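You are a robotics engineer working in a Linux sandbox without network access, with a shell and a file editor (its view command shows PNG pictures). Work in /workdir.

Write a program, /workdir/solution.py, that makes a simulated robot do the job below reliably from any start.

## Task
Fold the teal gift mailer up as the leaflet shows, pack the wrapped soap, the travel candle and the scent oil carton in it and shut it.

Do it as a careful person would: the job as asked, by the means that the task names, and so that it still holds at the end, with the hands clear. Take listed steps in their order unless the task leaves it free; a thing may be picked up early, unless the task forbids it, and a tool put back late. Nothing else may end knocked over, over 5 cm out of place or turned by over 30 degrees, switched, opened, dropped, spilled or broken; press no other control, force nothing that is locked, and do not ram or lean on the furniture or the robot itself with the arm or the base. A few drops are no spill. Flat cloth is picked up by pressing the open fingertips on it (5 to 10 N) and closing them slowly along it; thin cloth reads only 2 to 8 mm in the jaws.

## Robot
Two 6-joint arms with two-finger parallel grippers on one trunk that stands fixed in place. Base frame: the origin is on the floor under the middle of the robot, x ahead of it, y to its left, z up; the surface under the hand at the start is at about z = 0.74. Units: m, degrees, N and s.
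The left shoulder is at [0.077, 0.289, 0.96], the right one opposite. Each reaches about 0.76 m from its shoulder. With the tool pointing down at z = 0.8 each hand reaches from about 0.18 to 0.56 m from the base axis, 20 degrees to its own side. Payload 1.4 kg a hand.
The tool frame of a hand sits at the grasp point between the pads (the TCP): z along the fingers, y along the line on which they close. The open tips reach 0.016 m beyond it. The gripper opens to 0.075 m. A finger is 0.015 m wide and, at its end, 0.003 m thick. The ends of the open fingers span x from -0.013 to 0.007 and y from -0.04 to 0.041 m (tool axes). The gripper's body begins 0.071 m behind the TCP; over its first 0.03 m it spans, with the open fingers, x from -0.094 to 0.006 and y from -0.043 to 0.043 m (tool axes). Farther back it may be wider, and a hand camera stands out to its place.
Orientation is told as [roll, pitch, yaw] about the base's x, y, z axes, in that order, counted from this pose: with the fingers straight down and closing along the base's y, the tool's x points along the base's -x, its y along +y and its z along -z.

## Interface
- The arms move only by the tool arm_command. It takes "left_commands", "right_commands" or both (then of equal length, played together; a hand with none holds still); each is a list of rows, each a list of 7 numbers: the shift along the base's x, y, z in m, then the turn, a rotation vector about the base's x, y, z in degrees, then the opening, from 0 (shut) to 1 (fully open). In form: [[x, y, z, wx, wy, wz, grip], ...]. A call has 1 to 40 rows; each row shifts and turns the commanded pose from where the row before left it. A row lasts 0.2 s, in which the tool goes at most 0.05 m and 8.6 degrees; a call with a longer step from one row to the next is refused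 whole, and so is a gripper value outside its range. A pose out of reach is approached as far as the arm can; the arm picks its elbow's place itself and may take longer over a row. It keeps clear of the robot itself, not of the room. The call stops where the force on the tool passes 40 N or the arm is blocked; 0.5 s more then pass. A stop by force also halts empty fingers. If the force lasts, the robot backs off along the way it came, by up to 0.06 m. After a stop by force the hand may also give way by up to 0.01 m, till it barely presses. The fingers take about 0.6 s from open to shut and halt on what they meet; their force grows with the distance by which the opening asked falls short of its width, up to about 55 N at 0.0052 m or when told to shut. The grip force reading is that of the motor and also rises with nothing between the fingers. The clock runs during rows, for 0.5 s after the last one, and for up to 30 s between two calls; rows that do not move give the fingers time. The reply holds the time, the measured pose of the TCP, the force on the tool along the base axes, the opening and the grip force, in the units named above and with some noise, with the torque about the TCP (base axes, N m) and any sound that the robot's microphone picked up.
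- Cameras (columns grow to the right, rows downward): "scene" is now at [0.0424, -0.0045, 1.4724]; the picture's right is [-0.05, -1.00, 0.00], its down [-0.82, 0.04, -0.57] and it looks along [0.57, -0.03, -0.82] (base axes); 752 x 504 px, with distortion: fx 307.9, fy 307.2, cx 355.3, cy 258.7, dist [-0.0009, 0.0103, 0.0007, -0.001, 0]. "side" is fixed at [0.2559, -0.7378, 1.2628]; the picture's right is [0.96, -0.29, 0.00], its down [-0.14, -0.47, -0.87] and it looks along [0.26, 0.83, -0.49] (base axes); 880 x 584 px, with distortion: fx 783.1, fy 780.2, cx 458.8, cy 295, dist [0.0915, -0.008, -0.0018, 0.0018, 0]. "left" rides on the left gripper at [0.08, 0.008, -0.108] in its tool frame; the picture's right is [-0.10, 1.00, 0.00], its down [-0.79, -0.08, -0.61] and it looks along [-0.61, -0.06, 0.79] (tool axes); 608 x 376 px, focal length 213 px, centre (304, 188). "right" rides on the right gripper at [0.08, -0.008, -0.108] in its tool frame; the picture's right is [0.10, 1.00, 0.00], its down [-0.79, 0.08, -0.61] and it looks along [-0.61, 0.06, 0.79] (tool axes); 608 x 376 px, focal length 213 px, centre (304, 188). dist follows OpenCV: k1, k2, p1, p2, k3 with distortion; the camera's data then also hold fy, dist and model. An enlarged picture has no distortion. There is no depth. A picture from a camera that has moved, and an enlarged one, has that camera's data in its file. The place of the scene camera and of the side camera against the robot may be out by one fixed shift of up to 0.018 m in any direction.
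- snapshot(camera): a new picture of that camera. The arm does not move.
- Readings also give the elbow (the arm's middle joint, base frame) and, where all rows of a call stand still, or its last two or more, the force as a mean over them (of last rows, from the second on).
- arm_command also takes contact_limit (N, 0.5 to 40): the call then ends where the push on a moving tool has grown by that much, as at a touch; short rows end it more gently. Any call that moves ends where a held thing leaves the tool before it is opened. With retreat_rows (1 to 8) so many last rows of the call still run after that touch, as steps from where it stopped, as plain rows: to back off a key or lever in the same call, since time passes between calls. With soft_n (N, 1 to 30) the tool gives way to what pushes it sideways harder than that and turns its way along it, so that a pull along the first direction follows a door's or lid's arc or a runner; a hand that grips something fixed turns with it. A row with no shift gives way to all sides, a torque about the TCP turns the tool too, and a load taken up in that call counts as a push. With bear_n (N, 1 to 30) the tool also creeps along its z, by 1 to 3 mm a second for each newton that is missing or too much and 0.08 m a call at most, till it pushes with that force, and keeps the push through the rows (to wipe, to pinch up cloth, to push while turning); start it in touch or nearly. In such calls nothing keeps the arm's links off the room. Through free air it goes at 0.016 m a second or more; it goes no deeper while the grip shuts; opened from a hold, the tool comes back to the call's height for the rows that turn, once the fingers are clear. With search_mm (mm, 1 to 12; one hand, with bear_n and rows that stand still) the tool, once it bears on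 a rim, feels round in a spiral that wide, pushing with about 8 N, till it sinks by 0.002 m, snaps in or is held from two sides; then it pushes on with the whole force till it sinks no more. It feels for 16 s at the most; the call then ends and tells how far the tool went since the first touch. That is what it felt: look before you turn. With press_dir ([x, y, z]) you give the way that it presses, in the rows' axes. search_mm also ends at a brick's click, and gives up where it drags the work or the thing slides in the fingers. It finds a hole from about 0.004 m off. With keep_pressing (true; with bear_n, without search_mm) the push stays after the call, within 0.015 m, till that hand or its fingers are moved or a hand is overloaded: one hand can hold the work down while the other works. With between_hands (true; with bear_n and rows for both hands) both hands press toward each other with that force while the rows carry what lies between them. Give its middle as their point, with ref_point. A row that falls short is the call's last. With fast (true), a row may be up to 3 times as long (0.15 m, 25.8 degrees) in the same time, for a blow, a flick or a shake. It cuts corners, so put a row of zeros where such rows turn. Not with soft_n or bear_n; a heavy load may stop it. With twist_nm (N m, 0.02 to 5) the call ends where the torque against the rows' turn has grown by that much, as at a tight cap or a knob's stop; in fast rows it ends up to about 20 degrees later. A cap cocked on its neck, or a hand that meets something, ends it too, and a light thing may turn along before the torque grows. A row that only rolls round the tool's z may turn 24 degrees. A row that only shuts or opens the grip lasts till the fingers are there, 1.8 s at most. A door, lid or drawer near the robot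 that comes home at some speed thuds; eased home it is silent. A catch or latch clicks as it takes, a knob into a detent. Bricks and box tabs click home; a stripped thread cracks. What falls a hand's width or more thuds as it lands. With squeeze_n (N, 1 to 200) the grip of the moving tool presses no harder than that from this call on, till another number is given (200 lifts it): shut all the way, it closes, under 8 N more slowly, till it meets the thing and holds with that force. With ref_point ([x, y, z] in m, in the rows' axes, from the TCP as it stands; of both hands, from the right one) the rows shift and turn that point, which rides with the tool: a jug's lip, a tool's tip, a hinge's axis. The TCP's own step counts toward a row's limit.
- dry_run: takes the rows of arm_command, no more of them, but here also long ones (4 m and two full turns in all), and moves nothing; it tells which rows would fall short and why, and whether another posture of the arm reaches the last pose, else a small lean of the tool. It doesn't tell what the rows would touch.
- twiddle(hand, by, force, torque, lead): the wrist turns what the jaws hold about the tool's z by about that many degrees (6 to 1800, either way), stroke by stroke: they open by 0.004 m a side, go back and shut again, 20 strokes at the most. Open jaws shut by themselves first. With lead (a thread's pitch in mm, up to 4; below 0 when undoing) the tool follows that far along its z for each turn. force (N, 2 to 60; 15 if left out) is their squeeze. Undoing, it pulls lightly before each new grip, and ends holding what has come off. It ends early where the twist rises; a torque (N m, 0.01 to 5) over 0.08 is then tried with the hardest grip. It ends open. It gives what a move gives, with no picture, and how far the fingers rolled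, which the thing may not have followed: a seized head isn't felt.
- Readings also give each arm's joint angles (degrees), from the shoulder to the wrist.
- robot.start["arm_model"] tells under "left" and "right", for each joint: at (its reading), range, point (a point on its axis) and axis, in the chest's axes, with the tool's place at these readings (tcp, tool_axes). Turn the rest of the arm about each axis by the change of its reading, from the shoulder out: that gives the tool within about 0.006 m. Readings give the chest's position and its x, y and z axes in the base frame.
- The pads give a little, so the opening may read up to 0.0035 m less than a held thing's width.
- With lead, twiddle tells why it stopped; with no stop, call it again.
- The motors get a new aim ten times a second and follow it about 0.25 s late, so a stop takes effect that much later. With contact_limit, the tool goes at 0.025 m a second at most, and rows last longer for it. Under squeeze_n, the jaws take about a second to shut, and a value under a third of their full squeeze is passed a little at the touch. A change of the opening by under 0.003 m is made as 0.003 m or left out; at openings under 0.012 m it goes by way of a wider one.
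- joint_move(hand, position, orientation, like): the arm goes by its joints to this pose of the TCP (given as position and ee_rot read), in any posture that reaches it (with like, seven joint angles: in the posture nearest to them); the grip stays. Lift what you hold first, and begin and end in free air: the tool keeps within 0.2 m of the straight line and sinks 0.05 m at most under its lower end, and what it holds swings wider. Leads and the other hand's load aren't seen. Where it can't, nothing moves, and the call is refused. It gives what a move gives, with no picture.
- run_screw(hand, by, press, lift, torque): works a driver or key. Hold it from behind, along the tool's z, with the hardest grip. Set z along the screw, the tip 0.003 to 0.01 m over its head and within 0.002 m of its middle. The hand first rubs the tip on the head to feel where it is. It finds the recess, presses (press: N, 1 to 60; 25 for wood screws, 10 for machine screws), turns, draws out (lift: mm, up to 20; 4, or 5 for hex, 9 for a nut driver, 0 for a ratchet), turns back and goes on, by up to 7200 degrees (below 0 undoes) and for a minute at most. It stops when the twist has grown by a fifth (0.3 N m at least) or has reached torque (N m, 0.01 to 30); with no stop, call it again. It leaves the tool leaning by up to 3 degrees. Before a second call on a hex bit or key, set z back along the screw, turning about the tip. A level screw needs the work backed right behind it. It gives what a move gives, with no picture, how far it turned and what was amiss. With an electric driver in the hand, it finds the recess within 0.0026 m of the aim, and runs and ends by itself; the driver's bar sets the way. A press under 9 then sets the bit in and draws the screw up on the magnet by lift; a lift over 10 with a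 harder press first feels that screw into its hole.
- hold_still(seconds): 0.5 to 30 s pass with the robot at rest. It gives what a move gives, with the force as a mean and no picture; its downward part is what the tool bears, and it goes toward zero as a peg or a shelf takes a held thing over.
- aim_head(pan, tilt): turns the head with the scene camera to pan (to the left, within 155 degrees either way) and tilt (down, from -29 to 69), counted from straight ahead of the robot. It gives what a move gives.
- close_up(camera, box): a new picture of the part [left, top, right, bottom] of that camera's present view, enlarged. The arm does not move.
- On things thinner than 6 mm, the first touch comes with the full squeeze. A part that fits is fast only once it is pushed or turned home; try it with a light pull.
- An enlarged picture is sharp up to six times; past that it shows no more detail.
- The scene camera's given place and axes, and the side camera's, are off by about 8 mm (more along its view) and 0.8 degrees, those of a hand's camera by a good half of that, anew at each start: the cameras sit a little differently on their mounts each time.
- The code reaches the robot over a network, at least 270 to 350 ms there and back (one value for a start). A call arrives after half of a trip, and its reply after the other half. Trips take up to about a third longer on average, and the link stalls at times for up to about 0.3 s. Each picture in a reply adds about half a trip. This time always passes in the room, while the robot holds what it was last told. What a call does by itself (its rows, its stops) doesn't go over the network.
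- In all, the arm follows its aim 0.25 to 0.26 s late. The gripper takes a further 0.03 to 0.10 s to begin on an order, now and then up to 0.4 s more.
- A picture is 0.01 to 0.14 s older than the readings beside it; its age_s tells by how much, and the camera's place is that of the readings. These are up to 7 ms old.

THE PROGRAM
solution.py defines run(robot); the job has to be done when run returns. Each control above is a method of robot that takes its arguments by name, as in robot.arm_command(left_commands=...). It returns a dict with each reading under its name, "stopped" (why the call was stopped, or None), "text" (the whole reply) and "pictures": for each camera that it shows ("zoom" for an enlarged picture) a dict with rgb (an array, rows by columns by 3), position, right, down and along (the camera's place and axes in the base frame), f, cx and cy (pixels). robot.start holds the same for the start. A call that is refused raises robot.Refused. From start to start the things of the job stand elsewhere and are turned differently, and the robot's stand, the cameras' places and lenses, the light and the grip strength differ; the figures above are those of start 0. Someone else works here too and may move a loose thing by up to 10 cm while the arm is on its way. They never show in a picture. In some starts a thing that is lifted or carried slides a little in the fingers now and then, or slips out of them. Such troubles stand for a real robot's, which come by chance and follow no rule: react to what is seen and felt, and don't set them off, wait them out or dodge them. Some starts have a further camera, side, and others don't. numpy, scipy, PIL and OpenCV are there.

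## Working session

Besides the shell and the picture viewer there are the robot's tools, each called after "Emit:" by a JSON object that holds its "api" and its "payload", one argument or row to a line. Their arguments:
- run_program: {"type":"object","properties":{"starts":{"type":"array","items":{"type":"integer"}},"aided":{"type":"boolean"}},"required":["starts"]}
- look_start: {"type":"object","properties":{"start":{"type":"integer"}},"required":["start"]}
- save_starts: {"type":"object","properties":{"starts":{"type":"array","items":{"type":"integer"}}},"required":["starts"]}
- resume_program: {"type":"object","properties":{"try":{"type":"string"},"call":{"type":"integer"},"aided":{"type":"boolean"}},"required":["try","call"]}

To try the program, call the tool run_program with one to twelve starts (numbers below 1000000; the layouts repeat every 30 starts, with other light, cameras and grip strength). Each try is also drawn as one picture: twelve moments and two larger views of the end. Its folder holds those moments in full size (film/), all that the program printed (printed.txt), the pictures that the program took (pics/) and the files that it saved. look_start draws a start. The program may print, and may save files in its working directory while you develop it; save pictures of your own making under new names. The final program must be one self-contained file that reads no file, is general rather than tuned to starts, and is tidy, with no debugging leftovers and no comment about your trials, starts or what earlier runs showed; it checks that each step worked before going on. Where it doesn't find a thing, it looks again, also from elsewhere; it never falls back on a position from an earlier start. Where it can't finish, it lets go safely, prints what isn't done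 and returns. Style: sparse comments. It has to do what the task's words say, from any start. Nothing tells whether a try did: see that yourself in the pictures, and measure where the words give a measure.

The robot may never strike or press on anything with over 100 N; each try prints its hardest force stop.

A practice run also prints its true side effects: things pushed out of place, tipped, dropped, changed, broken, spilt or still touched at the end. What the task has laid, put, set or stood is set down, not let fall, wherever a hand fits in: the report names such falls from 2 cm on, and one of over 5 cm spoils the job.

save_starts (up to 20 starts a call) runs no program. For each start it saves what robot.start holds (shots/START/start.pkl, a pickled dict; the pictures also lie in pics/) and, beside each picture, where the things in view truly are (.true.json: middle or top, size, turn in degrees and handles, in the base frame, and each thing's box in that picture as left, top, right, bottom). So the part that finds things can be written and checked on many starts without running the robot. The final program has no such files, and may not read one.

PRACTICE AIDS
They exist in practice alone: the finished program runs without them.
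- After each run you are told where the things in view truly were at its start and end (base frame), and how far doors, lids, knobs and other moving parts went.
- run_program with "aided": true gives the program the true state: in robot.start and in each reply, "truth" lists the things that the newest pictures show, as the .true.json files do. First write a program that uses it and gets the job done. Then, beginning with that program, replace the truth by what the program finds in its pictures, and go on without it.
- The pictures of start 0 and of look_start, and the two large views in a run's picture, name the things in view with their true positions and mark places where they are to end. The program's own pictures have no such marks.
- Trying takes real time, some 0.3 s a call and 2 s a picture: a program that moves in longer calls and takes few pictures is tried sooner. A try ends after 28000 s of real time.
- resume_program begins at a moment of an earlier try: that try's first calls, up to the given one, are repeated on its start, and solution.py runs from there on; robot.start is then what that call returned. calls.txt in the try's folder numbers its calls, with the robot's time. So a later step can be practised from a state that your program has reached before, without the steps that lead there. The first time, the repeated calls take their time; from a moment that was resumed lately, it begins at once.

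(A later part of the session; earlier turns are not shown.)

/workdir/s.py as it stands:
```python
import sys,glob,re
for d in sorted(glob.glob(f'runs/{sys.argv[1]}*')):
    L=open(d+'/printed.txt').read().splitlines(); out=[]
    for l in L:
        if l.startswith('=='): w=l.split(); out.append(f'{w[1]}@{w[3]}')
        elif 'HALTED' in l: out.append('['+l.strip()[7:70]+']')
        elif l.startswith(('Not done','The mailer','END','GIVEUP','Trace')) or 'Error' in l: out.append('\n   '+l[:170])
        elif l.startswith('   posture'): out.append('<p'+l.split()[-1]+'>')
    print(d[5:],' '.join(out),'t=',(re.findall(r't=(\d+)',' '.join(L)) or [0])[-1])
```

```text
k=120 Lto=84 Lin=95 | [419.  95.   4.] 
  eased r:[ 78. -24. 166.] F[-1.7 -1.5  0.2] | back=89 lid=-14 tuck=65 | [419.  95.   4.] 
  look 314 [432.2  95.6   3.2] 0.79/320 lid=-13 tuck=64 | off [13.2  0.6 -0.8] Lto 80!=85 Lin 100!=94
== fold_wing-1 call 314 t=738
  landed -1.9 l:[-12.  86.  63.] F[ 1.7 -1.7 -3.5] | Lto=85 Lin=94 |  
  bearing l:[-11.  85.  63.] F[  0.1   0.2 -16.7] | Lto=89 Lin=91 |  
   HALTED the wing does not go round
  look 339 [431.2  96.1   2.5] 0.75/301 Rwi=52 | off [13.2  0.1 -1.5] Lto 80!=93 Lin 100!=86
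== fold_wing-2 call 339 t=780
  landed -1.5 l:[-11.  87.  61.] F[ 0.9 -0.8 -1.6] | Lto=93 Lin=86 Rwi=53 |  
  bearing l:[-10.  85.  61.] F[ -1.    1.3 -14.3] | Lto=94 |  
  peak r:[ 72. -47. 109.] F[ 1.4  0.4 -0.9] l:[-10.  85.  61.] F[ -1.1   1.4 -14.1] | back=88 lid=-22 Rwi=172 | [418.  96.   4.] 
  look 362 [431.3  96.1   2.5] 0.70/299 Lwi=10 Rwi=92 | off [13.3  0.1 -1.5] Lto 80!=93 Lin 100!=86 Lwi 10!=7
== fold_wing1 call 362 t=821
  landed -0.4 r:[ -9. -88.  63.] F[ 0.9  1.4 -2.8] | back=89 lid=-14 Lto=93 Rwi=92 |  
  bearing r:[ -8. -87.  65.] F[  0.1   0.4 -17.3] |  |  
  peak l:[ 74.  52. 104.] F[ 2.3 -1.2 -1.4] r:[ -7. -86.  62.] F[  0.1   0.3 -17.4] | lid=-24 Lwi=172 | [418.  96.   4.] 
  look 387 [431.5  96.1   2.6] 0.69/296 Lwi=92 | off [13.5  0.1 -1.4] Lto 80!=93 Lin 100!=86
== crease_lid1 call 387 t=865
  landed -0.0 r:[-10. -88.  61.] F[-0.1  0.3 -1. ] | lid=-14 Lwi=93 |  
  bearing r:[-10. -88.  61.] F[ -0.9  -0.7 -20.8] |  |  
  look 412 [430.6  96.1   2.6] 0.58/159 lid=75 tuck=61 | off [12.6  0.1 -1.4] lid 75!=42 tuck 61!=64 Lto 80!=93 Lin 100!=86
  lid 43.7 68.2
== tuck_in1 call 416 t=920
  landed -1.9 r:[-11. -90.  60.] F[ 0.8  1.2 -2.2] | back=91 lid=42 |  
  bearing r:[-11. -91.  60.] F[ -0.7  -0.1 -21.7] |  |  
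  over (72, 4, 14) l:[-44. -18.  67.] F[-1.8  1.3  0.2] r:[-11. -90.  61.] F[ -0.7  -0.1 -21.7] | back=89 lid=84 tuck=95 | [418.  96.   3.] 
  over (75, 4.5, -10) l:[-44. -17.  73.] F[-1.   1.  -0.4] r:[-11. -90.  61.] F[ -0.7  -0.1 -21.7] | lid=85 tuck=94 | [418.  96.   3.] 
  pressed 1.2 l:[-44. -19.  65.] F[ -0.7  -0.7 -17.4] r:[-10. -90.  61.] F[ -0.7  -0.1 -21.7] | lid=92 tuck=88 | [418.  96.   3.] 
  look 444 [432.1  97.5   2.4] 0.54/160 lid=90 tuck=88 | off [13.1  0.5 -0.6] Lto 80!=93 Lin 100!=86
  lid 87.1 88
The mailer is folded, packed and shut.
== end call 448 t=976
END front=89 back=91 lid=92 tuck=88 Lfrea=90 Lbaea=90 Lou=90 Lto=93 Lin=86 Lwi=93 Rfrea=90 Rbaea=90 Rou=90 Rto=84 Rin=95 Rwi=92

start 119: the program ran to its end; ended at 1072 s after 489 calls; force stops 0; side effects: none; picture: runs/082_start119/film.png
truly, at the start (base frame, m): teal gift mailer middle [0.396, 0.158, 0.741], turned -119.0 degrees; wrapped soap middle [0.657, -0.16, 0.759], turned 86.0 degrees; teal gift mailer inside top [0.399, 0.156, 0.743], turned -119.0 degrees; travel candle middle [0.568, -0.145, 0.761], turned 83.0 degrees; scent oil carton middle [0.483, -0.142, 0.761], turned 78.0 degrees; teal gift mailer front wall middle [0.325, 0.197, 0.741], turned to 0.0 degrees (shut 90.0, open 0.0); teal gift mailer right front ear middle [0.271, 0.097, 0.741], turned to -0.0 degrees (shut 90.0, open 0.0); teal gift mailer right outer wall middle [0.338, 0.052, 0.741], turned to -0.0 degrees (shut 90.0, open 0.0); teal gift mailer right wall top middle [0.323, 0.025, 0.741], turned to 0.0 degrees (shut 90.0, open 0.0); teal gift mailer right inner wall middle [0.309, -0.002, 0.741], turned to 0.0 degrees (shut 90.0, open 0.0); teal gift mailer left front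 ear middle [0.38, 0.296, 0.741], turned to -0.0 degrees (shut 90.0, open 0.0); teal gift mailer back wall middle [0.468, 0.119, 0.741], turned to -0.0 degrees (shut 90.0, open 0.0); teal gift mailer right back ear middle [0.412, 0.02, 0.741], turned to 0.0 degrees (shut 90.0, open 0.0); teal gift mailer left outer wall middle [0.454, 0.264, 0.741], turned to -0.0 degrees (shut 90.0, open 0.0); teal gift mailer left wall top middle [0.469, 0.292, 0.741], turned to 0.0 degrees (shut 90.0, open 0.0); teal gift mailer left back ear middle [0.521, 0.22, 0.741], turned to 0.0 degrees (shut 90.0, open 0.0)
truly, at the end (base frame, m): teal gift mailer middle [0.395, 0.094, 0.741], turned -87.0 degrees; wrapped soap middle [0.384, 0.051, 0.753], turned 4.0 degrees; teal gift mailer inside top [0.399, 0.094, 0.743], turned -87.0 degrees; travel candle middle [0.409, 0.108, 0.755], turned 69.0 degrees; scent oil carton middle [0.384, 0.149, 0.755], turned 4.0 degrees; teal gift mailer left wall top middle [0.39, 0.184, 0.796], turned to 92.8 degrees (shut 90.0, open 0.0); teal gift mailer left front ear middle [0.36, 0.182, 0.768], turned to 89.5 degrees (shut 90.0, open 0.0); teal gift mailer left outer wall middle [0.39, 0.187, 0.769], turned to 89.5 degrees (shut 90.0, open 0.0); teal gift mailer left inner wall middle [0.391, 0.18, 0.769], turned to 86.5 degrees (shut 90.0, open 0.0); teal gift mailer left lid wing middle [0.391, 0.174, 0.774], turned to 94.4 degrees (shut 90.0, open 0.0); teal gift mailer left back ear middle [0.42, 0.185, 0.767], turned to 89.5 degrees (shut 90.0, open 0.0); teal gift mailer front wall middle [0.34, 0.091, 0.769], turned to 89.3 degrees (shut 90.0, open 0.0); teal gift mailer tuck flap middle [0.343, 0.091, 0.768], turned to 88.1 degrees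 (shut 90.0, open 0.0); teal gift mailer lid middle [0.395, 0.094, 0.794], turned to 91.4 degrees (shut 90.0, open 0.0)
truly, parts that move: teal gift mailer front wall turns from 90 (shut) to 0 (open) degrees: 0 at the start, 0 to 149.9 on the way, 89.3 at the end; teal gift mailer right front ear turns from 90 (shut) to 0 (open) degrees: -0 at the start, -38 to 165 on the way, 89.5 at the end; teal gift mailer right outer wall turns from 90 (shut) to 0 (open) degrees: -0 at the start, -0.1 to 90.6 on the way, 89.5 at the end; teal gift mailer right wall top turns from 90 (shut) to 0 (open) degrees: 0 at the start, -0.4 to 95 on the way, 93.8 at the end; teal gift mailer right inner wall turns from 90 (shut) to 0 (open) degrees: 0 at the start, 0 to 111 on the way, 85.4 at the end; teal gift mailer left front ear turns from 90 (shut) to 0 (open) degrees: -0 at the start, -38 to 154.4 on the way, 89.5 at the end; teal gift mailer back wall turns from 90 (shut) to 0 (open) degrees: -0 at the start, -0.1 to 148.7 on the way, 91.1 at the end; teal gift mailer right back ear turns from 90 (shut) to 0 (open) degrees: 0 at the start, -27.1 to 166.3 on the way, 89.5 at the end
 l:[-16.  87.  61.] F[ 2.9 -2.7 -6.1] |  |  
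  bearing l:[-15.  88.  62.] F[  1.4  -1.8 -20.6] | Lto=83 Lin=96 |  
  peak r:[ 72. -49. 104.] F[ 0.4 -0.3 -0.6] l:[-15.  89.  60.] F[  1.3  -1.7 -20.3] | back=88 lid=-22 Lto=94 Lin=86 Rwi=26 | [395.  94.   3.] 
  look 383 [406.6  88.2   1.7] 0.78/314 Rwi=40 | off [11.6 -5.8 -1.3] Lto 80!=93 Lin 100!=86
== fold_wing-2 call 383 t=879
  landed -0.6 l:[-13.  87.  60.] F[ 1.1 -1.1 -2.3] | back=89 lid=-15 Lto=93 Rwi=40 |  
  bearing l:[-11.  88.  61.] F[ -0.    0.  -16.2] |  |  
  peak r:[ 74. -50. 105.] F[ 2.1  0.8 -0.7] l:[-11.  87.  61.] F[ -0.2   0.3 -15.9] | back=87 lid=-26 Rwi=172 | [395.  94.   3.] 
  look 404 [406.8  88.2   1.8] 0.71/305 Rwi=92 | off [11.8 -5.8 -1.2] Lto 80!=93 Lin 100!=86
== fold_wing1 call 404 t=918
  landed 3.3 r:[-10. -85.  64.] F[ 1.1  1.2 -2.4] | back=89 lid=-15 Rwi=93 |  
  landed 2.2 r:[-10. -86.  64.] F[ 0.8  0.6 -1.6] |  |  
  landed -0.7 r:[-11. -89.  63.] F[ 0.9  0.7 -2. ] |  |  
  bearing r:[ -8. -90.  66.] F[  0.    0.3 -17.5] |  |  
  peak l:[ 73.  51. 106.] F[ 4.6 -3.4 -3.3] r:[-10. -89.  63.] F[  0.1   0.1 -17.3] | lid=-24 Lwi=172 | [395.  95.   3.] 
  look 432 [407.3  89.2   2.3] 0.70/300 Lwi=94 | off [12.3 -5.8 -0.7] Lto 80!=93 Lin 100!=86
== crease_lid1 call 432 t=966
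  landed 1.0 r:[-12. -87.  60.] F[ 0.3  0.4 -0.9] | lid=-15 Lwi=94 |  
  bearing r:[-11. -88.  58.] F[ -1.5  -1.4 -19.1] | Rto=94 Rin=86 |  
  look 454 [407.5  89.2   2.4] 0.55/189 lid=47 tuck=57 | off [12.5 -5.8 -0.6] lid 47!=41 tuck 57!=66 Lto 80!=93 Lin 100!=86
  lid 43.0 69.0
== tuck_in1 call 458 t=1017
  landed 2.8 r:[-11. -85.  60.] F[-0.4 -0.5  0. ] | back=91 lid=41 Rto=93 |  
  landed 1.4 r:[-12. -87.  61.] F[-0.  -0.1 -0.4] |  |  
  bearing r:[-10. -87.  63.] F[ -1.1  -1.  -20.5] | Rto=95 Rin=86 |  
  over (72, 4, 14) l:[-44. -16.  68.] F[-1.3  0.2 -1.8] r:[-10. -87.  62.] F[ -1.1  -1.1 -20.4] | back=90 lid=82 tuck=97 | [395.  95.   3.] 
  over (75, 4.5, -10) l:[-44. -14.  74.] F[-1.2  0.1 -1.4] r:[-10. -87.  62.] F[ -1.1  -1.1 -20.4] | lid=84 tuck=95 | [395.  95.   3.] 
  pressed 1.1 l:[-44. -17.  65.] F[ -1.1  -1.1 -18. ] r:[-10. -87.  62.] F[ -1.2  -1.1 -20.3] | lid=91 tuck=88 | [395.  95.   3.] 
  look 485 [406.6  87.9   1.9] 0.58/171 lid=90 tuck=88 | off [11.6 -6.1 -1.1] Lto 80!=93 Lin 100!=86
  lid 87.3 88
The mailer is folded, packed and shut.
== end call 489 t=1072
END front=89 back=91 lid=91 tuck=88 Lfrea=90 Lbaea=90 Lou=90 Lto=93 Lin=86 Lwi=94 Rfrea=90 Rbaea=90 Rou=90 Rto=94 Rin=85 Rwi=93
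```

```bash
cd /workdir && python3 s.py 082 | head -150 && wc -l src/*.py
```

```text
082_start100 slide1@33 slide2@42 slide3@51 pry_side1@60 pry_side-1@68 pry_front1@76 pry_front2@84 raise_back1@92 fold_front1@107 fold_back1@126 fold_ears-1@144 square_walls1@163 roll_side-1@176 slide1@203 fold_ears1@212 fold_ears2@233 roll_side1@246 slide1@273 packtravelca1@283 packscentoil1@300 packwrappeds1@317 fold_tuck1@334 fold_wing-1@352 fold_wing1@383 crease_lid1@408 tuck_in1@437 
   The mailer is folded, packed and shut. end@468 
   END front=89 back=91 lid=91 tuck=88 Lfrea=90 Lbaea=90 Lou=90 Lto=94 Lin=86 Lwi=93 Rfrea=90 Rbaea=90 Rou=90 Rto=93 Rin=86 Rwi=94 t= 89
082_start105 slide1@33 pry_side1@42 pry_side-1@50 pry_front1@58 pry_front2@66 raise_back1@74 slide2@89 fold_front1@98 fold_back1@117 fold_ears-1@135 square_walls1@154 roll_side-1@167 fold_ears1@194 fold_ears2@215 roll_side1@228 packtravelca1@256 packwrappeds1@273 packscentoil1@290 <p-11.2> <p-20.4> <p-13.0> <p-8.8> <p-4.7> <p-0.6> packscentoil2@296 fold_tuck1@313 fold_wing-1@331 fold_wing1@362 fold_wing2@390 crease_lid1@408 tuck_in1@438 
   The mailer is folded, packed and shut. end@472 
   END front=89 back=91 lid=91 tuck=88 Lfrea=90 Lbaea=90 Lou=90 Lto=91 Lin=88 Lwi=94 Rfrea=90 Rbaea=90 Rou=90 Rto=94 Rin=85 Rwi=95 t= 89
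082_start107 slide1@33 pry_side1@42 pry_side-1@50 pry_front1@58 pry_front2@66 raise_back1@74 slide2@89 fold_front1@98 fold_back1@117 fold_ears-1@135 square_walls1@154 roll_side-1@167 slide1@195 fold_ears1@204 slide2@225 fold_ears2@234 roll_side1@247 [the side wall is not in the jaws] roll_side2@278 packtravelca1@304 packwrappeds1@321 packscentoil1@338 fold_tuck1@355 fold_wing-1@373 fold_wing1@401 crease_lid1@424 tuck_in1@454 
   The mailer is folded, packed and shut. end@488 
   END front=89 back=91 lid=92 tuck=88 Lfrea=90 Lbaea=90 Lou=90 Lto=92 Lin=87 Lwi=93 Rfrea=90 Rbaea=90 Rou=90 Rto=83 Rin=96 Rwi=88 t= 89
082_start108 slide1@33 pry_side1@42 pry_side-1@50 pry_front1@58 pry_front2@67 [the mailer has moved] pry_front3@73 raise_back1@81 fold_front1@96 fold_back1@115 fold_ears-1@133 fold_ears-2@152 square_walls1@163 roll_side-1@176 fold_ears1@204 slide1@225 fold_ears2@234 roll_side1@247 [the side wall is not in the jaws] roll_side2@271 packtravelca1@293 packwrappeds1@310 packscentoil1@327 <p-8.9> <p-19.1> <p-10.9> <p-6.5> <p-2.2> packscentoil2@333 fold_tuck1@350 fold_wing-1@367 fold_wing-2@397 fold_wing1@419 [the finger is not on the wall] fold_wing2@428 crease_lid1@456 tuck_in1@483 
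   The mailer is folded, packed and shut. end@516 
   END front=89 back=91 lid=91 tuck=88 Lfrea=90 Lbaea=90 Lou=90 Lto=93 Lin=86 Lwi=95 Rfrea=90 Rbaea=90 Rou=90 Rto=93 Rin=86 Rwi=93 t= 89
082_start110 slide1@33 pry_side1@42 pry_side-1@50 pry_front1@58 pry_front2@66 raise_back1@74 fold_front1@89 fold_back1@108 fold_ears-1@126 square_walls1@145 roll_side-1@158 fold_ears1@186 fold_ears2@207 roll_side1@220 [the side wall is not in the jaws] roll_side2@254 packtravelca1@280 packscentoil1@297 [the scent oil carton has moved] packscentoil2@307 packwrappeds1@323 [the mailer has moved] slide1@345 packwrappeds2@355 fold_tuck1@372 fold_wing-1@389 fold_wing-2@418 fold_wing1@440 fold_wing2@471 fold_wing3@493 crease_lid1@510 tuck_in1@540 press_lid1@577 press_lid2@588 press_lid3@599 
   Not done: the mailer is not shut (the lid does not stay shut). end@612 
   END front=90 back=90 lid=75 tuck=100 Lfrea=90 Lbaea=90 Lou=90 Lto=93 Lin=86 Lwi=96 Rfrea=90 Rbaea=90 Rou=90 Rto=90 Rin=90 Rwi=92 t= 90
082_start116 slide1@33 slide2@42 pry_side1@51 pry_side-1@59 pry_front1@67 pry_front2@75 raise_back1@83 fold_front1@98 fold_back1@117 fold_ears-1@136 square_walls1@155 square_walls2@168 roll_side-1@181 fold_ears1@208 fold_ears2@229 slide1@242 roll_side1@251 packtravelca1@281 [the travel candle is not in the jaws] packtravelca2@294 packscentoil1@312 <p-28.5> packscentoil2@327 packwrappeds1@345 <p-23.6> packwrappeds2@359 [stopped in row 14 (right hand): the held thing left the tool; t] packwrappeds3@372 fold_tuck1@389 fold_wing-1@407 fold_wing1@436 fold_wing2@464 slide1@482 fold_wing3@491 crease_lid1@509 tuck_in1@539 
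   The mailer is folded, packed and shut. end@570 
   END front=89 back=91 lid=91 tuck=88 Lfrea=90 Lbaea=90 Lou=90 Lto=93 Lin=86 Lwi=89 Rfrea=90 Rbaea=90 Rou=90 Rto=95 Rin=85 Rwi=93 t= 89
082_start117 slide1@33 pry_side1@42 pry_side-1@50 pry_front1@58 pry_front2@66 raise_back1@74 slide2@89 fold_front1@98 fold_back1@117 fold_ears-1@135 square_walls1@154 roll_side-1@167 slide1@195 fold_ears1@204 fold_ears2@225 roll_side1@238 [the side wall is not in the jaws] roll_side2@272 [the side wall is not in the jaws] roll_side3@305 [the side wall is not in the jaws] roll_side4@338 [the side wall is not in the jaws] slide2@371 roll_side5@380 [the side wall is not in the jaws] 
   Not done: the mailer is not folded, not packed, not shut (a side wall does not lock). end@415 
   END front=89 back=88 Lfrea=86 Lbaea=92 Lou=52 Lto=17 Lin=8 Lwi=94 Rfrea=90 Rbaea=89 Rou=90 Rto=84 Rin=95 t= 89
082_start118 slide1@33 pry_side1@42 pry_side-1@50 pry_front1@58 pry_front2@66 raise_back1@74 fold_front1@89 fold_back1@108 fold_ears-1@126 square_walls1@145 roll_side-1@158 slide1@185 fold_ears1@194 roll_side1@215 packtravelca1@245 packwrappeds1@262 packscentoil1@279 fold_tuck1@296 fold_wing-1@314 [the wing does not go round] fold_wing-2@339 fold_wing1@362 crease_lid1@387 tuck_in1@416 
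   The mailer is folded, packed and shut. end@448 
   END front=89 back=91 lid=92 tuck=88 Lfrea=90 Lbaea=90 Lou=90 Lto=93 Lin=86 Lwi=93 Rfrea=90 Rbaea=90 Rou=90 Rto=84 Rin=95 Rwi=92 t= 89
082_start119 slide1@33 slide2@42 pry_side1@51 pry_side-1@59 pry_front1@67 pry_front2@75 raise_back1@83 fold_front1@98 slide3@117 fold_back1@126 fold_ears-1@144 square_walls1@163 roll_side-1@176 slide1@205 fold_ears1@214 fold_ears2@235 roll_side1@248 packtravelca1@276 packscentoil1@293 packwrappeds1@310 <p-9.5> <p-20.7> <p-11.5> <p-6.8> <p-2.3> packwrappeds2@316 fold_tuck1@333 fold_wing-1@350 fold_wing-2@383 fold_wing1@404 crease_lid1@432 tuck_in1@458 
   The mailer is folded, packed and shut. end@489 
   END front=89 back=91 lid=91 tuck=88 Lfrea=90 Lbaea=90 Lou=90 Lto=93 Lin=86 Lwi=94 Rfrea=90 Rbaea=90 Rou=90 Rto=94 Rin=85 Rwi=93 t= 89
082_start90 pry_side1@33 pry_side-1@41 pry_front1@49 pry_front2@57 raise_back1@65 slide1@80 slide2@89 fold_front1@98 fold_back1@117 fold_ears-1@135 square_walls1@154 square_walls2@167 roll_side-1@180 fold_ears1@210 fold_ears2@231 roll_side1@244 slide1@273 packtravelca1@283 packscentoil1@300 [the scent oil carton has moved] packscentoil2@310 packwrappeds1@326 fold_tuck1@343 fold_wing-1@361 fold_wing1@391 crease_lid1@418 tuck_in1@447 
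   The mailer is folded, packed and shut. end@490 
   END front=89 back=91 lid=91 tuck=88 Lfrea=90 Lbaea=90 Lou=90 Lto=93 Lin=86 Lwi=92 Rfrea=90 Rbaea=90 Rou=90 Rto=94 Rin=86 Rwi=93 t= 89
082_start91 slide1@33 pry_side1@42 pry_side-1@50 pry_front1@58 pry_front2@66 raise_back1@74 fold_front1@89 fold_back1@108 fold_ears-1@126 square_walls1@145 roll_side-1@158 slide1@186 fold_ears1@195 fold_ears2@216 slide2@229 roll_side1@238 packtravelca1@267 packwrappeds1@284 packscentoil1@301 fold_tuck1@318 fold_wing-1@337 fold_wing1@368 crease_lid1@394 tuck_in1@423 
   The mailer is folded, packed and shut. end@456 
   END front=89 back=91 lid=91 tuck=88 Lfrea=90 Lbaea=90 Lou=90 Lto=94 Lin=86 Lwi=93 Rfrea=90 Rbaea=90 Rou=90 Rto=91 Rin=88 Rwi=93 t= 89
082_start97 slide1@33 pry_side1@42 pry_side-1@50 pry_front1@58 pry_front2@66 raise_back1@74 fold_front1@89 fold_back1@108 fold_ears-1@126 square_walls1@145 square_walls2@158 roll_side-1@171 fold_ears1@199 fold_ears2@220 roll_side1@233 packtravelca1@262 packscentoil1@279 packwrappeds1@296 <p-3.0> packwrappeds2@302 fold_tuck1@319 fold_wing-1@337 fold_wing1@368 crease_lid1@394 <p1.2> tuck_in1@423 <p0.7> 
   The mailer is folded, packed and shut. end@453 
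   END front=89 back=91 lid=91 tuck=88 Lfrea=90 Lbaea=90 Lou=90 Lto=94 Lin=86 Lwi=92 Rfrea=90 Rbaea=90 Rou=90 Rto=93 Rin=86 Rwi=92 t= 89
    66 src/a.py
   238 src/b.py
    77 src/base0.py
   124 src/c.py
   276 src/d.py
   139 src/dev.py
    70 src/e.py
   188 src/f.py
   209 src/g.py
   302 src/h.py
   232 src/i.py
   176 src/j.py
   117 src/k.py
    46 src/kin0.py
  2260 total
```

```bash
cd /workdir && cat src/a.py src/b.py src/c.py
```

```text
"""Fold the gift mailer, pack the three goods and shut it.

Lengths are in mm, angles in degrees, forces in N. The mailer's own frame has its origin on
the table under the middle of the base, X toward the lid and Y to the left.
"""
import copy
import re
from collections import Counter

import cv2
import numpy as np
from scipy.ndimage import map_coordinates
from scipy.optimize import lsq_linear
from scipy.spatial.transform import Rotation

TABLE = 740.0
LEFT, RIGHT = 1, -1
SIDES = (LEFT, RIGHT)
NAME = {LEFT: 'left', RIGHT: 'right'}
EX, EY, EZ = np.eye(3)
DOWN = np.diag([-1.0, 1.0, -1.0])


class GiveUp(Exception):
    """The job cannot be carried on."""


class Halted(Exception):
    """A step did not go as planned and has to be begun again."""


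def vec(*values):
    return np.array(values, float)


def sin(angle):
    return np.sin(np.radians(angle))


def cos(angle):
    return np.cos(np.radians(angle))


def unit(v):
    return np.asarray(v, float) / np.linalg.norm(v)


def wrap(angle, period=360):
    return (angle + period / 2) % period - period / 2


def turn(axis, angle):
    """Rotation matrix about a unit axis."""
    x, y, z = axis
    k = np.array([[0, -z, y], [z, 0, -x], [-y, x, 0]])
    return np.eye(3) + sin(angle) * k + (1 - cos(angle)) * k @ k


def from_rotvec(v):
    return Rotation.from_rotvec(v, degrees=True).as_matrix()


def to_rotvec(rot):
    return Rotation.from_matrix(rot).as_rotvec(degrees=True)


# ---------------------------------------------------------------- arms

JOINTS = [0, 1, 3, 4, 5, 6]
STIFFNESS = np.radians([80e3, 80e3, 80e3, 10e3, 10e3, 10e3])  # N mm per degree
FRICTION = vec(400, 600, 600, 80, 80, 80)  # N mm
GIVE = 0.08  # how much the links yield under load, as a share of what the motors show
STRAIGHT_ELBOW = 30
TIP = vec(-2.5, 0, 16)  # middle of the fingers' end, in the tool frame
FULL_GAP = 75.0
# Boxes round the gripper's body, the wrist, the camera's stalk and the camera, from the fingertip in tool axes.
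BULK = np.array([[(-94, -43, -115), (10, 43, -72)], [(-80, -38, -270), (-4, 38, -115)],
                 [(9, -10, -140), (80, 10, -112)], [(74, -24, -160), (115, 24, -120)]])


class Arm:
    """Kinematics of one arm: as the motors read it, and as it truly stands."""

    def __init__(self, start, side):
        model = start['arm_model'][NAME[side]]
        chest = np.array(start['chest position'])
        self.side = side
        self.zero = np.array(model['at'])[JOINTS]
        self.range = np.array(model['range'])[JOINTS]
        self.limits = np.maximum(self.range.T + [[2], [-2]], vec(-180, -180, STRAIGHT_ELBOW, -180, -180, -180))
        self.points = 1e3 * (np.array(model['point'])[JOINTS] + chest)
        self.axes = [unit(a) for a in np.array(model['axis'])[JOINTS]]
        self.tcp = 1e3 * (np.array(model['tcp']) + chest)
        self.tool = Rotation.from_matrix(np.array(model['tool_axes']).T).as_matrix()
        self.offsets, self.shift = np.zeros(6), np.zeros(3)
        self.lens_turn, self.lens_shift = np.zeros(3), np.zeros(3)

    def read(self, q):
        """Fingertip, tool axes, Jacobian (per degree) and joint places for these joint angles."""
        rot, move, axes, points = np.eye(3), np.zeros(3), [], []
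        for axis, point, angle in zip(self.axes, self.points, q - self.zero):
            axes.append(rot @ axis)
            points.append(rot @ point + move)
            step = turn(axis, angle)
            move = move + rot @ (point - step @ point)
            rot = rot @ step
        axes, points = np.array(axes), np.array(points)
        tip = rot @ (self.tcp + self.tool @ TIP) + move
        jacobian = np.vstack([np.radians(np.cross(axes, tip - points).T), axes.T])
        return tip, rot @ self.tool, jacobian, points

    def true(self, q):
        tip, rot, jacobian, points = self.read(q + self.offsets)
        return tip + self.shift, rot, jacobian, points + self.shift

    def solve(self, model, tip, rot, q, limits=None):
        """Joint angles for a pose. Where they would pass their limits, the hand leans to keep its tip in place."""
        low, high = self.range.T if limits is None else limits
        q = np.clip(q, low, high)
        for _ in range(30):
            at, axes, jacobian, _ = model(q)
            turns = vec(0.3, 0.15, 0.3)[:, None] * rot.T
            jacobian = np.vstack([jacobian[:3], turns @ jacobian[3:], 0.02 * np.eye(6)])
            error = np.r_[tip - at, turns @ to_rotvec(rot @ axes.T), np.zeros(6)]
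            step = np.linalg.lstsq(jacobian, error, rcond=None)[0]
            if (q + step < low).any() or (q + step > high).any():
                step = lsq_linear(jacobian, error, (low - q, high - q), method='bvls').x
            q = q + step * min(1, 25 / (abs(step).max() + 1e-9))
            if abs(step).max() < 0.01:
                break
        return q

    def guess(self, tip):
        out = tip - self.points[0]
        swing = -self.side * np.degrees(np.arctan2(out[1], out[0]))
        return vec(swing, 35, 90, 40, 90, swing)

    def nearest(self, tip, rot):
        return self.read(self.solve(self.read, tip, rot, self.guess(tip), self.limits))[:2]

    def yielding(self, q, way):
        jacobian = self.true(q)[2]
        return (1 + GIVE) * (np.degrees(jacobian[:3].T) @ way.force + jacobian[3:].T @ way.moment) / STIFFNESS

    def aim(self, way):
        """The joint angles at a waypoint, and those to command so that the hand exerts its load there."""
        q = self.solve(self.true, way.tip, way.rot, self.guess(way.tip), self.limits)
        q = self.solve(self.true, way.tip, way.rot, q, self.limits - self.yielding(q, way))
        return q, np.clip(q + self.yielding(q, way), *self.limits)

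    def margin(self, way, obstacles=np.zeros((1, 3))):
        """How comfortably a waypoint is reached, roughly in degrees; negative if it is not."""
        q, told = self.aim(way)
        tip, rot, _, _ = self.true(q)
        miss = np.linalg.norm(np.r_[tip - way.tip, to_rotvec(rot @ way.rot.T)])
        near = ((obstacles - tip) @ rot)[:, None]
        room = np.maximum(BULK[:, 0] - near, near - BULK[:, 1]).max(2).min()
        tip, rot, _, points = self.read(told)
        body = [tip + rot @ p for p in ([105, 0, -140], [-42, 0, -110], [-42, 0, -210])] + [points[3]]
        slab = min(max(p[0] - 140, p[2] - 880) - r for p, r in zip(body, (25, 65, 40, 45)))
        pole = min(np.hypot(*p[:2]) for p in body) - 130
        return min(abs(told - self.limits).min() - miss, slab / 2, pole / 2, room / 1.5)


class Way:
    """A waypoint: true fingertip place, tool axes, finger gap, and the load to exert there."""

    def __init__(self, tip, rot, gap=0.0, force=(0, 0, 0), moment=(0, 0, 0)):
        self.tip, self.rot, self.gap = np.array(tip, float), rot, gap
        self.force, self.moment = np.array(force, float), np.array(moment, float)

    def but(self, shift=0.0, **changes):
        return Way(**{**vars(self), 'tip': self.tip + shift, **changes})


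def difference(start, end):
    """The shift of the TCP and the turn that lead from one pose to another."""
    return np.r_[end[0] - start[0] - (end[1] - start[1]) @ TIP, to_rotvec(end[1] @ start[1].T)]


def between(start, end, share):
    return start[0] + share * (end[0] - start[0]), from_rotvec(share * to_rotvec(end[1] @ start[1].T)) @ start[1]


class Hands:
    """Moves both hands by true poses, and keeps track of what the robot was told."""

    carrying, clicks = False, 0

    def __init__(self, robot):
        self.robot = robot
        self.state = dict(robot.start)
        self.arms = {s: Arm(robot.start, s) for s in SIDES}
        self.told = {s: self.reading(s) for s in SIDES}
        self.gaps = {s: self.gap(s) for s in SIDES}
        self.trims = {s: 1 for s in SIDES}
        self.goals = {}

    def note(self, reply):
        self.state.update(reply)
        self.clicks += str(reply.get('heard')).count('click')
        return reply

    def reading(self, side):
        rot = Rotation.from_euler('xyz', self.state[NAME[side] + '_ee_rot'], degrees=True).as_matrix() @ DOWN
        return 1e3 * np.array(self.state[NAME[side] + '_position']) + rot @ TIP, rot

    def gap(self, side):
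        return min(FULL_GAP, 1e3 * self.state[NAME[side] + '_finger_gap'])

    def joints(self, side):
        arm = self.arms[side]
        return arm.solve(arm.read, *self.reading(side), np.array(self.state[NAME[side] + '_joint angles'])[JOINTS])

    def lag(self, side):
        arm, q = self.arms[side], self.joints(side)
        return q, arm.solve(arm.read, *self.told[side], q) - q

    def pose(self, side):
        q, lag = self.lag(side)
        return self.arms[side].true(q - GIVE * lag)[:2]

    def tip(self, side):
        return self.pose(side)[0]

    def force(self, side):
        """What the fingertip exerts, from how far the soft joints lag behind their aim."""
        q, lag = self.lag(side)
        lever = np.degrees(self.arms[side].true(q)[2][:3].T)
        return np.linalg.lstsq(lever / FRICTION[:, None], STIFFNESS * lag / FRICTION, rcond=None)[0]

    def rows(self, paths, step):
        """The commanded poses and gaps, row by row, each with the number of its waypoint."""
        def longest(pairs, step, angle):
            steps = np.array([difference(a, b) for a, b in pairs]).reshape(-1, 2, 3)
            return (np.linalg.norm(steps, axis=2) / [step, angle]).max()

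        rows, poses = [], dict(self.told)
        for leg in range(max(map(len, paths.values()))):
            ways = {s: path[min(leg, len(path) - 1)] for s, path in paths.items()}
            ends = {s: self.arms[s].read(self.arms[s].aim(way)[1])[:2] for s, way in ways.items()}
            least = int(longest([(poses[s], ends[s]) for s in paths], step, 8)) + 1
            for count in range(least, 4 * least + 4):
                lines = {s: [poses[s]] + [self.arms[s].nearest(*between(poses[s], ends[s], k / count))
                                          for k in range(1, count)] + [ends[s]] for s in paths}
                if longest([pair for line in lines.values() for pair in zip(line, line[1:])], 49, 8.5) < 1:
                    break
            else:
                raise Halted('there is no smooth way')
            rows += [(leg, {s: (lines[s][k + 1], np.clip(ways[s].gap, 0, FULL_GAP)) for s in paths}) for k in range(count)]
            poses.update(ends)
        return rows

    def play(self, rows, **options):
        """One call of the robot. Returns how many rows were done, and why it ended early if it did."""
        sides, commands = list(rows[0][1]), {}
        poses = {s: [self.told[s]] + [row[s][0] for _, row in rows] for s in sides}
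        for s in sides:
            commands[NAME[s] + '_commands'] = [
                [*(difference(a, b) / [1e3, 1e3, 1e3, 1, 1, 1]).tolist(), float(row[s][1] / FULL_GAP)]
                for a, b, (_, row) in zip(poses[s], poses[s][1:], rows)]
        idle = {s: self.reading(s) for s in SIDES if s not in sides}
        try:
            reply = self.note(self.robot.arm_command(**commands, **options))
        except self.robot.Refused as why:
            raise Halted(f'refused: {why}')
        short = {s: why for s in sides for key, why in reply.items() if key.startswith(NAME[s] + ' hand out of reach')}
        trouble = reply['stopped'] or ' '.join(short.values())
        numbers = re.findall(r'row (\d+)', trouble)
        done = min([int(n) for n in numbers] + [len(rows)])
        for s in sides:
            self.told[s], self.gaps[s] = rows[done - 1][1][s]
        for s, why in short.items():
            length = np.linalg.norm(difference(*poses[s][done - 1:done + 1])[:3])
            lack = 1e3 * float((re.findall(r'short by ([\d.]+) m', why) or [0])[0])
            self.told[s], self.trims[s] = between(*poses[s][done - 1:done + 1], max(0, 1 - lack / (length + 0.1))), 0
        for s in SIDES if reply['stopped'] else ():
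            self.told[s], self.trims[s] = idle.get(s) or self.reading(s), 0
        return done, trouble

    def move(self, paths, step=35.0, rest=0, patience=3, **options):
        """Play a path (or one waypoint) for each hand named."""
        paths = {s: p if isinstance(p, list) else [p] for s, p in paths.items()}
        bearing = [s for s, goal in self.goals.items() if any(way.force[2] < -10 for way in [goal] + paths.get(s, []))]
        self.goals.update({s: path[-1] for s, path in paths.items()})
        rows = self.rows(paths, step)
        rows += rows[-1:] * rest
        for first in range(0, len(rows), 40):
            done, trouble = self.play(rows[first:first + 40], **options)
            # Card sliding out of the jaws stops a call, and so may the friction in an arm that bears down hard.
            # Any stop takes the load off both hands.
            strained = [s for s in bearing if re.search(NAME[s] + r' hand\): the force .* at 4[0-5] N', trouble)]
            if patience and (strained or 'left the tool' in trouble and not self.carrying):
                paths = {s: paths.get(s, [])[rows[first + done - 1][0]:] or [goal] for s, goal in self.goals.items()}
                paths.update({s: [way.but(force=0.85 * way.force) for way in paths[s]] for s in strained})
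                return self.move(paths, step, rest, patience - 1, **options)
            if trouble:
                raise Halted(trouble)

    def trim(self, side):
        """With the hand at rest in free air, correct the record of what it was told."""
        self.trims[side] += 1
        self.told[side] = between(self.told[side], self.reading(side), max(1 / self.trims[side], 0.1))

# ---------------------------------------------------------------- the mailer

CARD = 2.5
ROLL = {'outer': 90, 'top': 80, 'inner': 100}  # the creases of a finished side wall
MOST = {'front': 108, 'back': 108, 'lid': 92, 'tuck': 90}  # how far creases can stand when left alone


class Panel:
    """A rigid piece of the blank. Its outline is given flat, and it folds up about its crease."""

    def __init__(self, parent, crease, outward, outline, creased, holes=()):
        self.parent = parent
        self.crease = vec(*crease, CARD / 2)
        self.outward = vec(*outward, 0)
        self.axis = np.cross(self.outward, EZ)
        outline = np.array(outline, float)
        hull = cv2.convexHull(outline.astype('float32'))[:, 0].astype(float)
        sides = np.roll(hull, -1, 0) - hull
        self.normals = sides[:, ::-1] * [1, -1] / np.linalg.norm(sides, axis=1)[:, None]
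        self.limits = (self.normals * hull).sum(1)
        self.outline = np.c_[outline, np.full(len(outline), CARD / 2)]
        marks = []
        for loop, sign in [(outline, 1)] + [(np.array(h, float), -1) for h in holes]:
            sign *= np.sign(cv2.contourArea(loop.astype('float32'), True))
            for i, (a, b) in enumerate(zip(loop, np.roll(loop, -1, 0))):
                length = np.linalg.norm(b - a)
                normal = sign * (b - a)[::-1] * [1, -1] / length
                count = int(length / 5) if length > 6 else 0
                cut = loop is not outline or i not in creased
                marks += [[*(a + (b - a) * (k + 0.5) / count), CARD / 2, *normal, 0, cut] for k in range(count)]
        self.marks = np.array(marks).reshape(-1, 7)
        self.spread = np.vstack([k * self.marks[::2, :3] + (1 - k) * self.outline.mean(0) for k in (1, 0.65, 0.3)])


def both_halves(half):
    return half + [(x, -y) for x, y in half[::-1]]


def make_panels():
    slots = [[(a * 17, b * 84.7), (a * 39.7, b * 84.7), (a * 39.7, b * 89.4), (a * 17, b * 89.4)]
             for a in (1, -1) for b in (1, -1)]
    panels = {
        'base': Panel(None, (0, 0), (1, 0), both_halves([(-54.1, 93.3), (54.1, 93.3)]), range(4), slots),
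        'front': Panel('base', (-54.1, 0), (-1, 0), both_halves(
            [(-54.1, 91.1), (-108.7, 91.1), (-108.7, 10.8), (-103.3, 9.4), (-98.6, 3.5)]), (0, 8, 9)),
        'back': Panel('base', (54.1, 0), (1, 0), both_halves([(54.1, 91.1), (109.3, 91.1)]), range(4)),
        'lid': Panel('back', (108.7, 0), (1, 0), both_halves([(107.7, 83), (213.5, 83)]), range(4)),
        'tuck': Panel('lid', (212.3, 0), (1, 0), both_halves(
            [(212.3, 77.6), (239, 77.6), (248, 75.8), (255.3, 71), (260, 63.7), (261.8, 55)]), (11,))}
    ear = [(57.3, 89.8), (57.3, 136.3), (61, 140.2), (91.2, 140.2), (105.3, 115), (107, 89.8)]
    for side in SIDES:
        for name, parent, crease, outline, creased in (
                ('front ear', 'front', 89.8, [(-x, y) for x, y in ear], (5,)),
                ('back ear', 'back', 89.8, ear, (5,)),
                ('outer', 'base', 93.3, [(55.3, 93.3), (55.3, 149.5), (-55.3, 149.5), (-55.3, 93.3)], (1, 3)),
                ('top', ('outer', side), 148.2, [(51, 147.1), (51, 156.3), (-51, 156.3), (-51, 147.1)], (1, 3)),
                ('inner', ('top', side), 155.1, [
                    (51, 155.1), (48.4, 208.8), (38.5, 208.8), (17.5, 208.8), (-17.5, 208.8), (-38.5, 208.8),
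                    (-48.4, 208.8), (-51, 155.1)], (2, 4, 7)),
                ('wing', 'lid', 81.7, [
                    (111.3, 81.7), (112.5, 90), (116, 97), (121.5, 104.5), (130, 112.5), (141.5, 120),
                    (155.3, 128.3), (190.6, 128.3), (206.7, 81.7)], (8,))):
            panels[name, side] = Panel(
                parent, (0, side * crease), (0, side), [(x, side * y) for x, y in outline], creased)
    return panels


PANELS = make_panels()


class Mailer:
    """Where the mailer lies (x, y, heading) and how far each crease is folded."""

    def __init__(self, place, angles=None):
        self.place = np.array(place, float)
        self.angles = dict(angles or {name: 0.0 for name in PANELS})

    def folded(self, changes):
        return Mailer(self.place, {**self.angles, **changes})

    @property
    def rot(self):
        return turn(EZ, self.place[2])

    def at(self, *point):
        return vec(*self.place[:2], TABLE) + self.rot @ vec(*point)

    def way(self, *direction):
        return self.rot @ vec(*direction)

    def local(self, point):
        return (point - self.at(0, 0, 0)) @ self.rot

    def frames(self):
        """For each panel, the rotation and shift that take its flat outline into the room."""
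        frames = {'base': (self.rot, self.at(0, 0, 0))}
        for name, panel in PANELS.items():
            if panel.parent:
                rot, shift = frames[panel.parent]
                fold = turn(panel.axis, self.angles[name])
                frames[name] = rot @ fold, shift + rot @ (panel.crease - fold @ panel.crease)
        return frames

    def corners(self):
        return [PANELS[name].outline @ rot.T + shift for name, (rot, shift) in self.frames().items()]

    def surface(self):
        return np.vstack([PANELS[name].spread @ rot.T + shift for name, (rot, shift) in self.frames().items()])

    def exposed(self):
        """The panels whose edges are not covered by others."""
        covered = [(ear, s) for s in SIDES if self.rolled(s) > 250 for ear in ('front ear', 'back ear')]
        return [name for name in PANELS if name not in covered + ['base'] * bool(self.angles['front'] > 60)]

    def rolled(self, side):
        """The angle of a side's inner wall against the table."""
        return sum(self.angles[name, side] for name in ROLL)


def carried_by(name):
    """A panel and all that hangs on it."""
    return [name] + [n for child, p in PANELS.items() if p.parent == name for n in carried_by(child)]
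```

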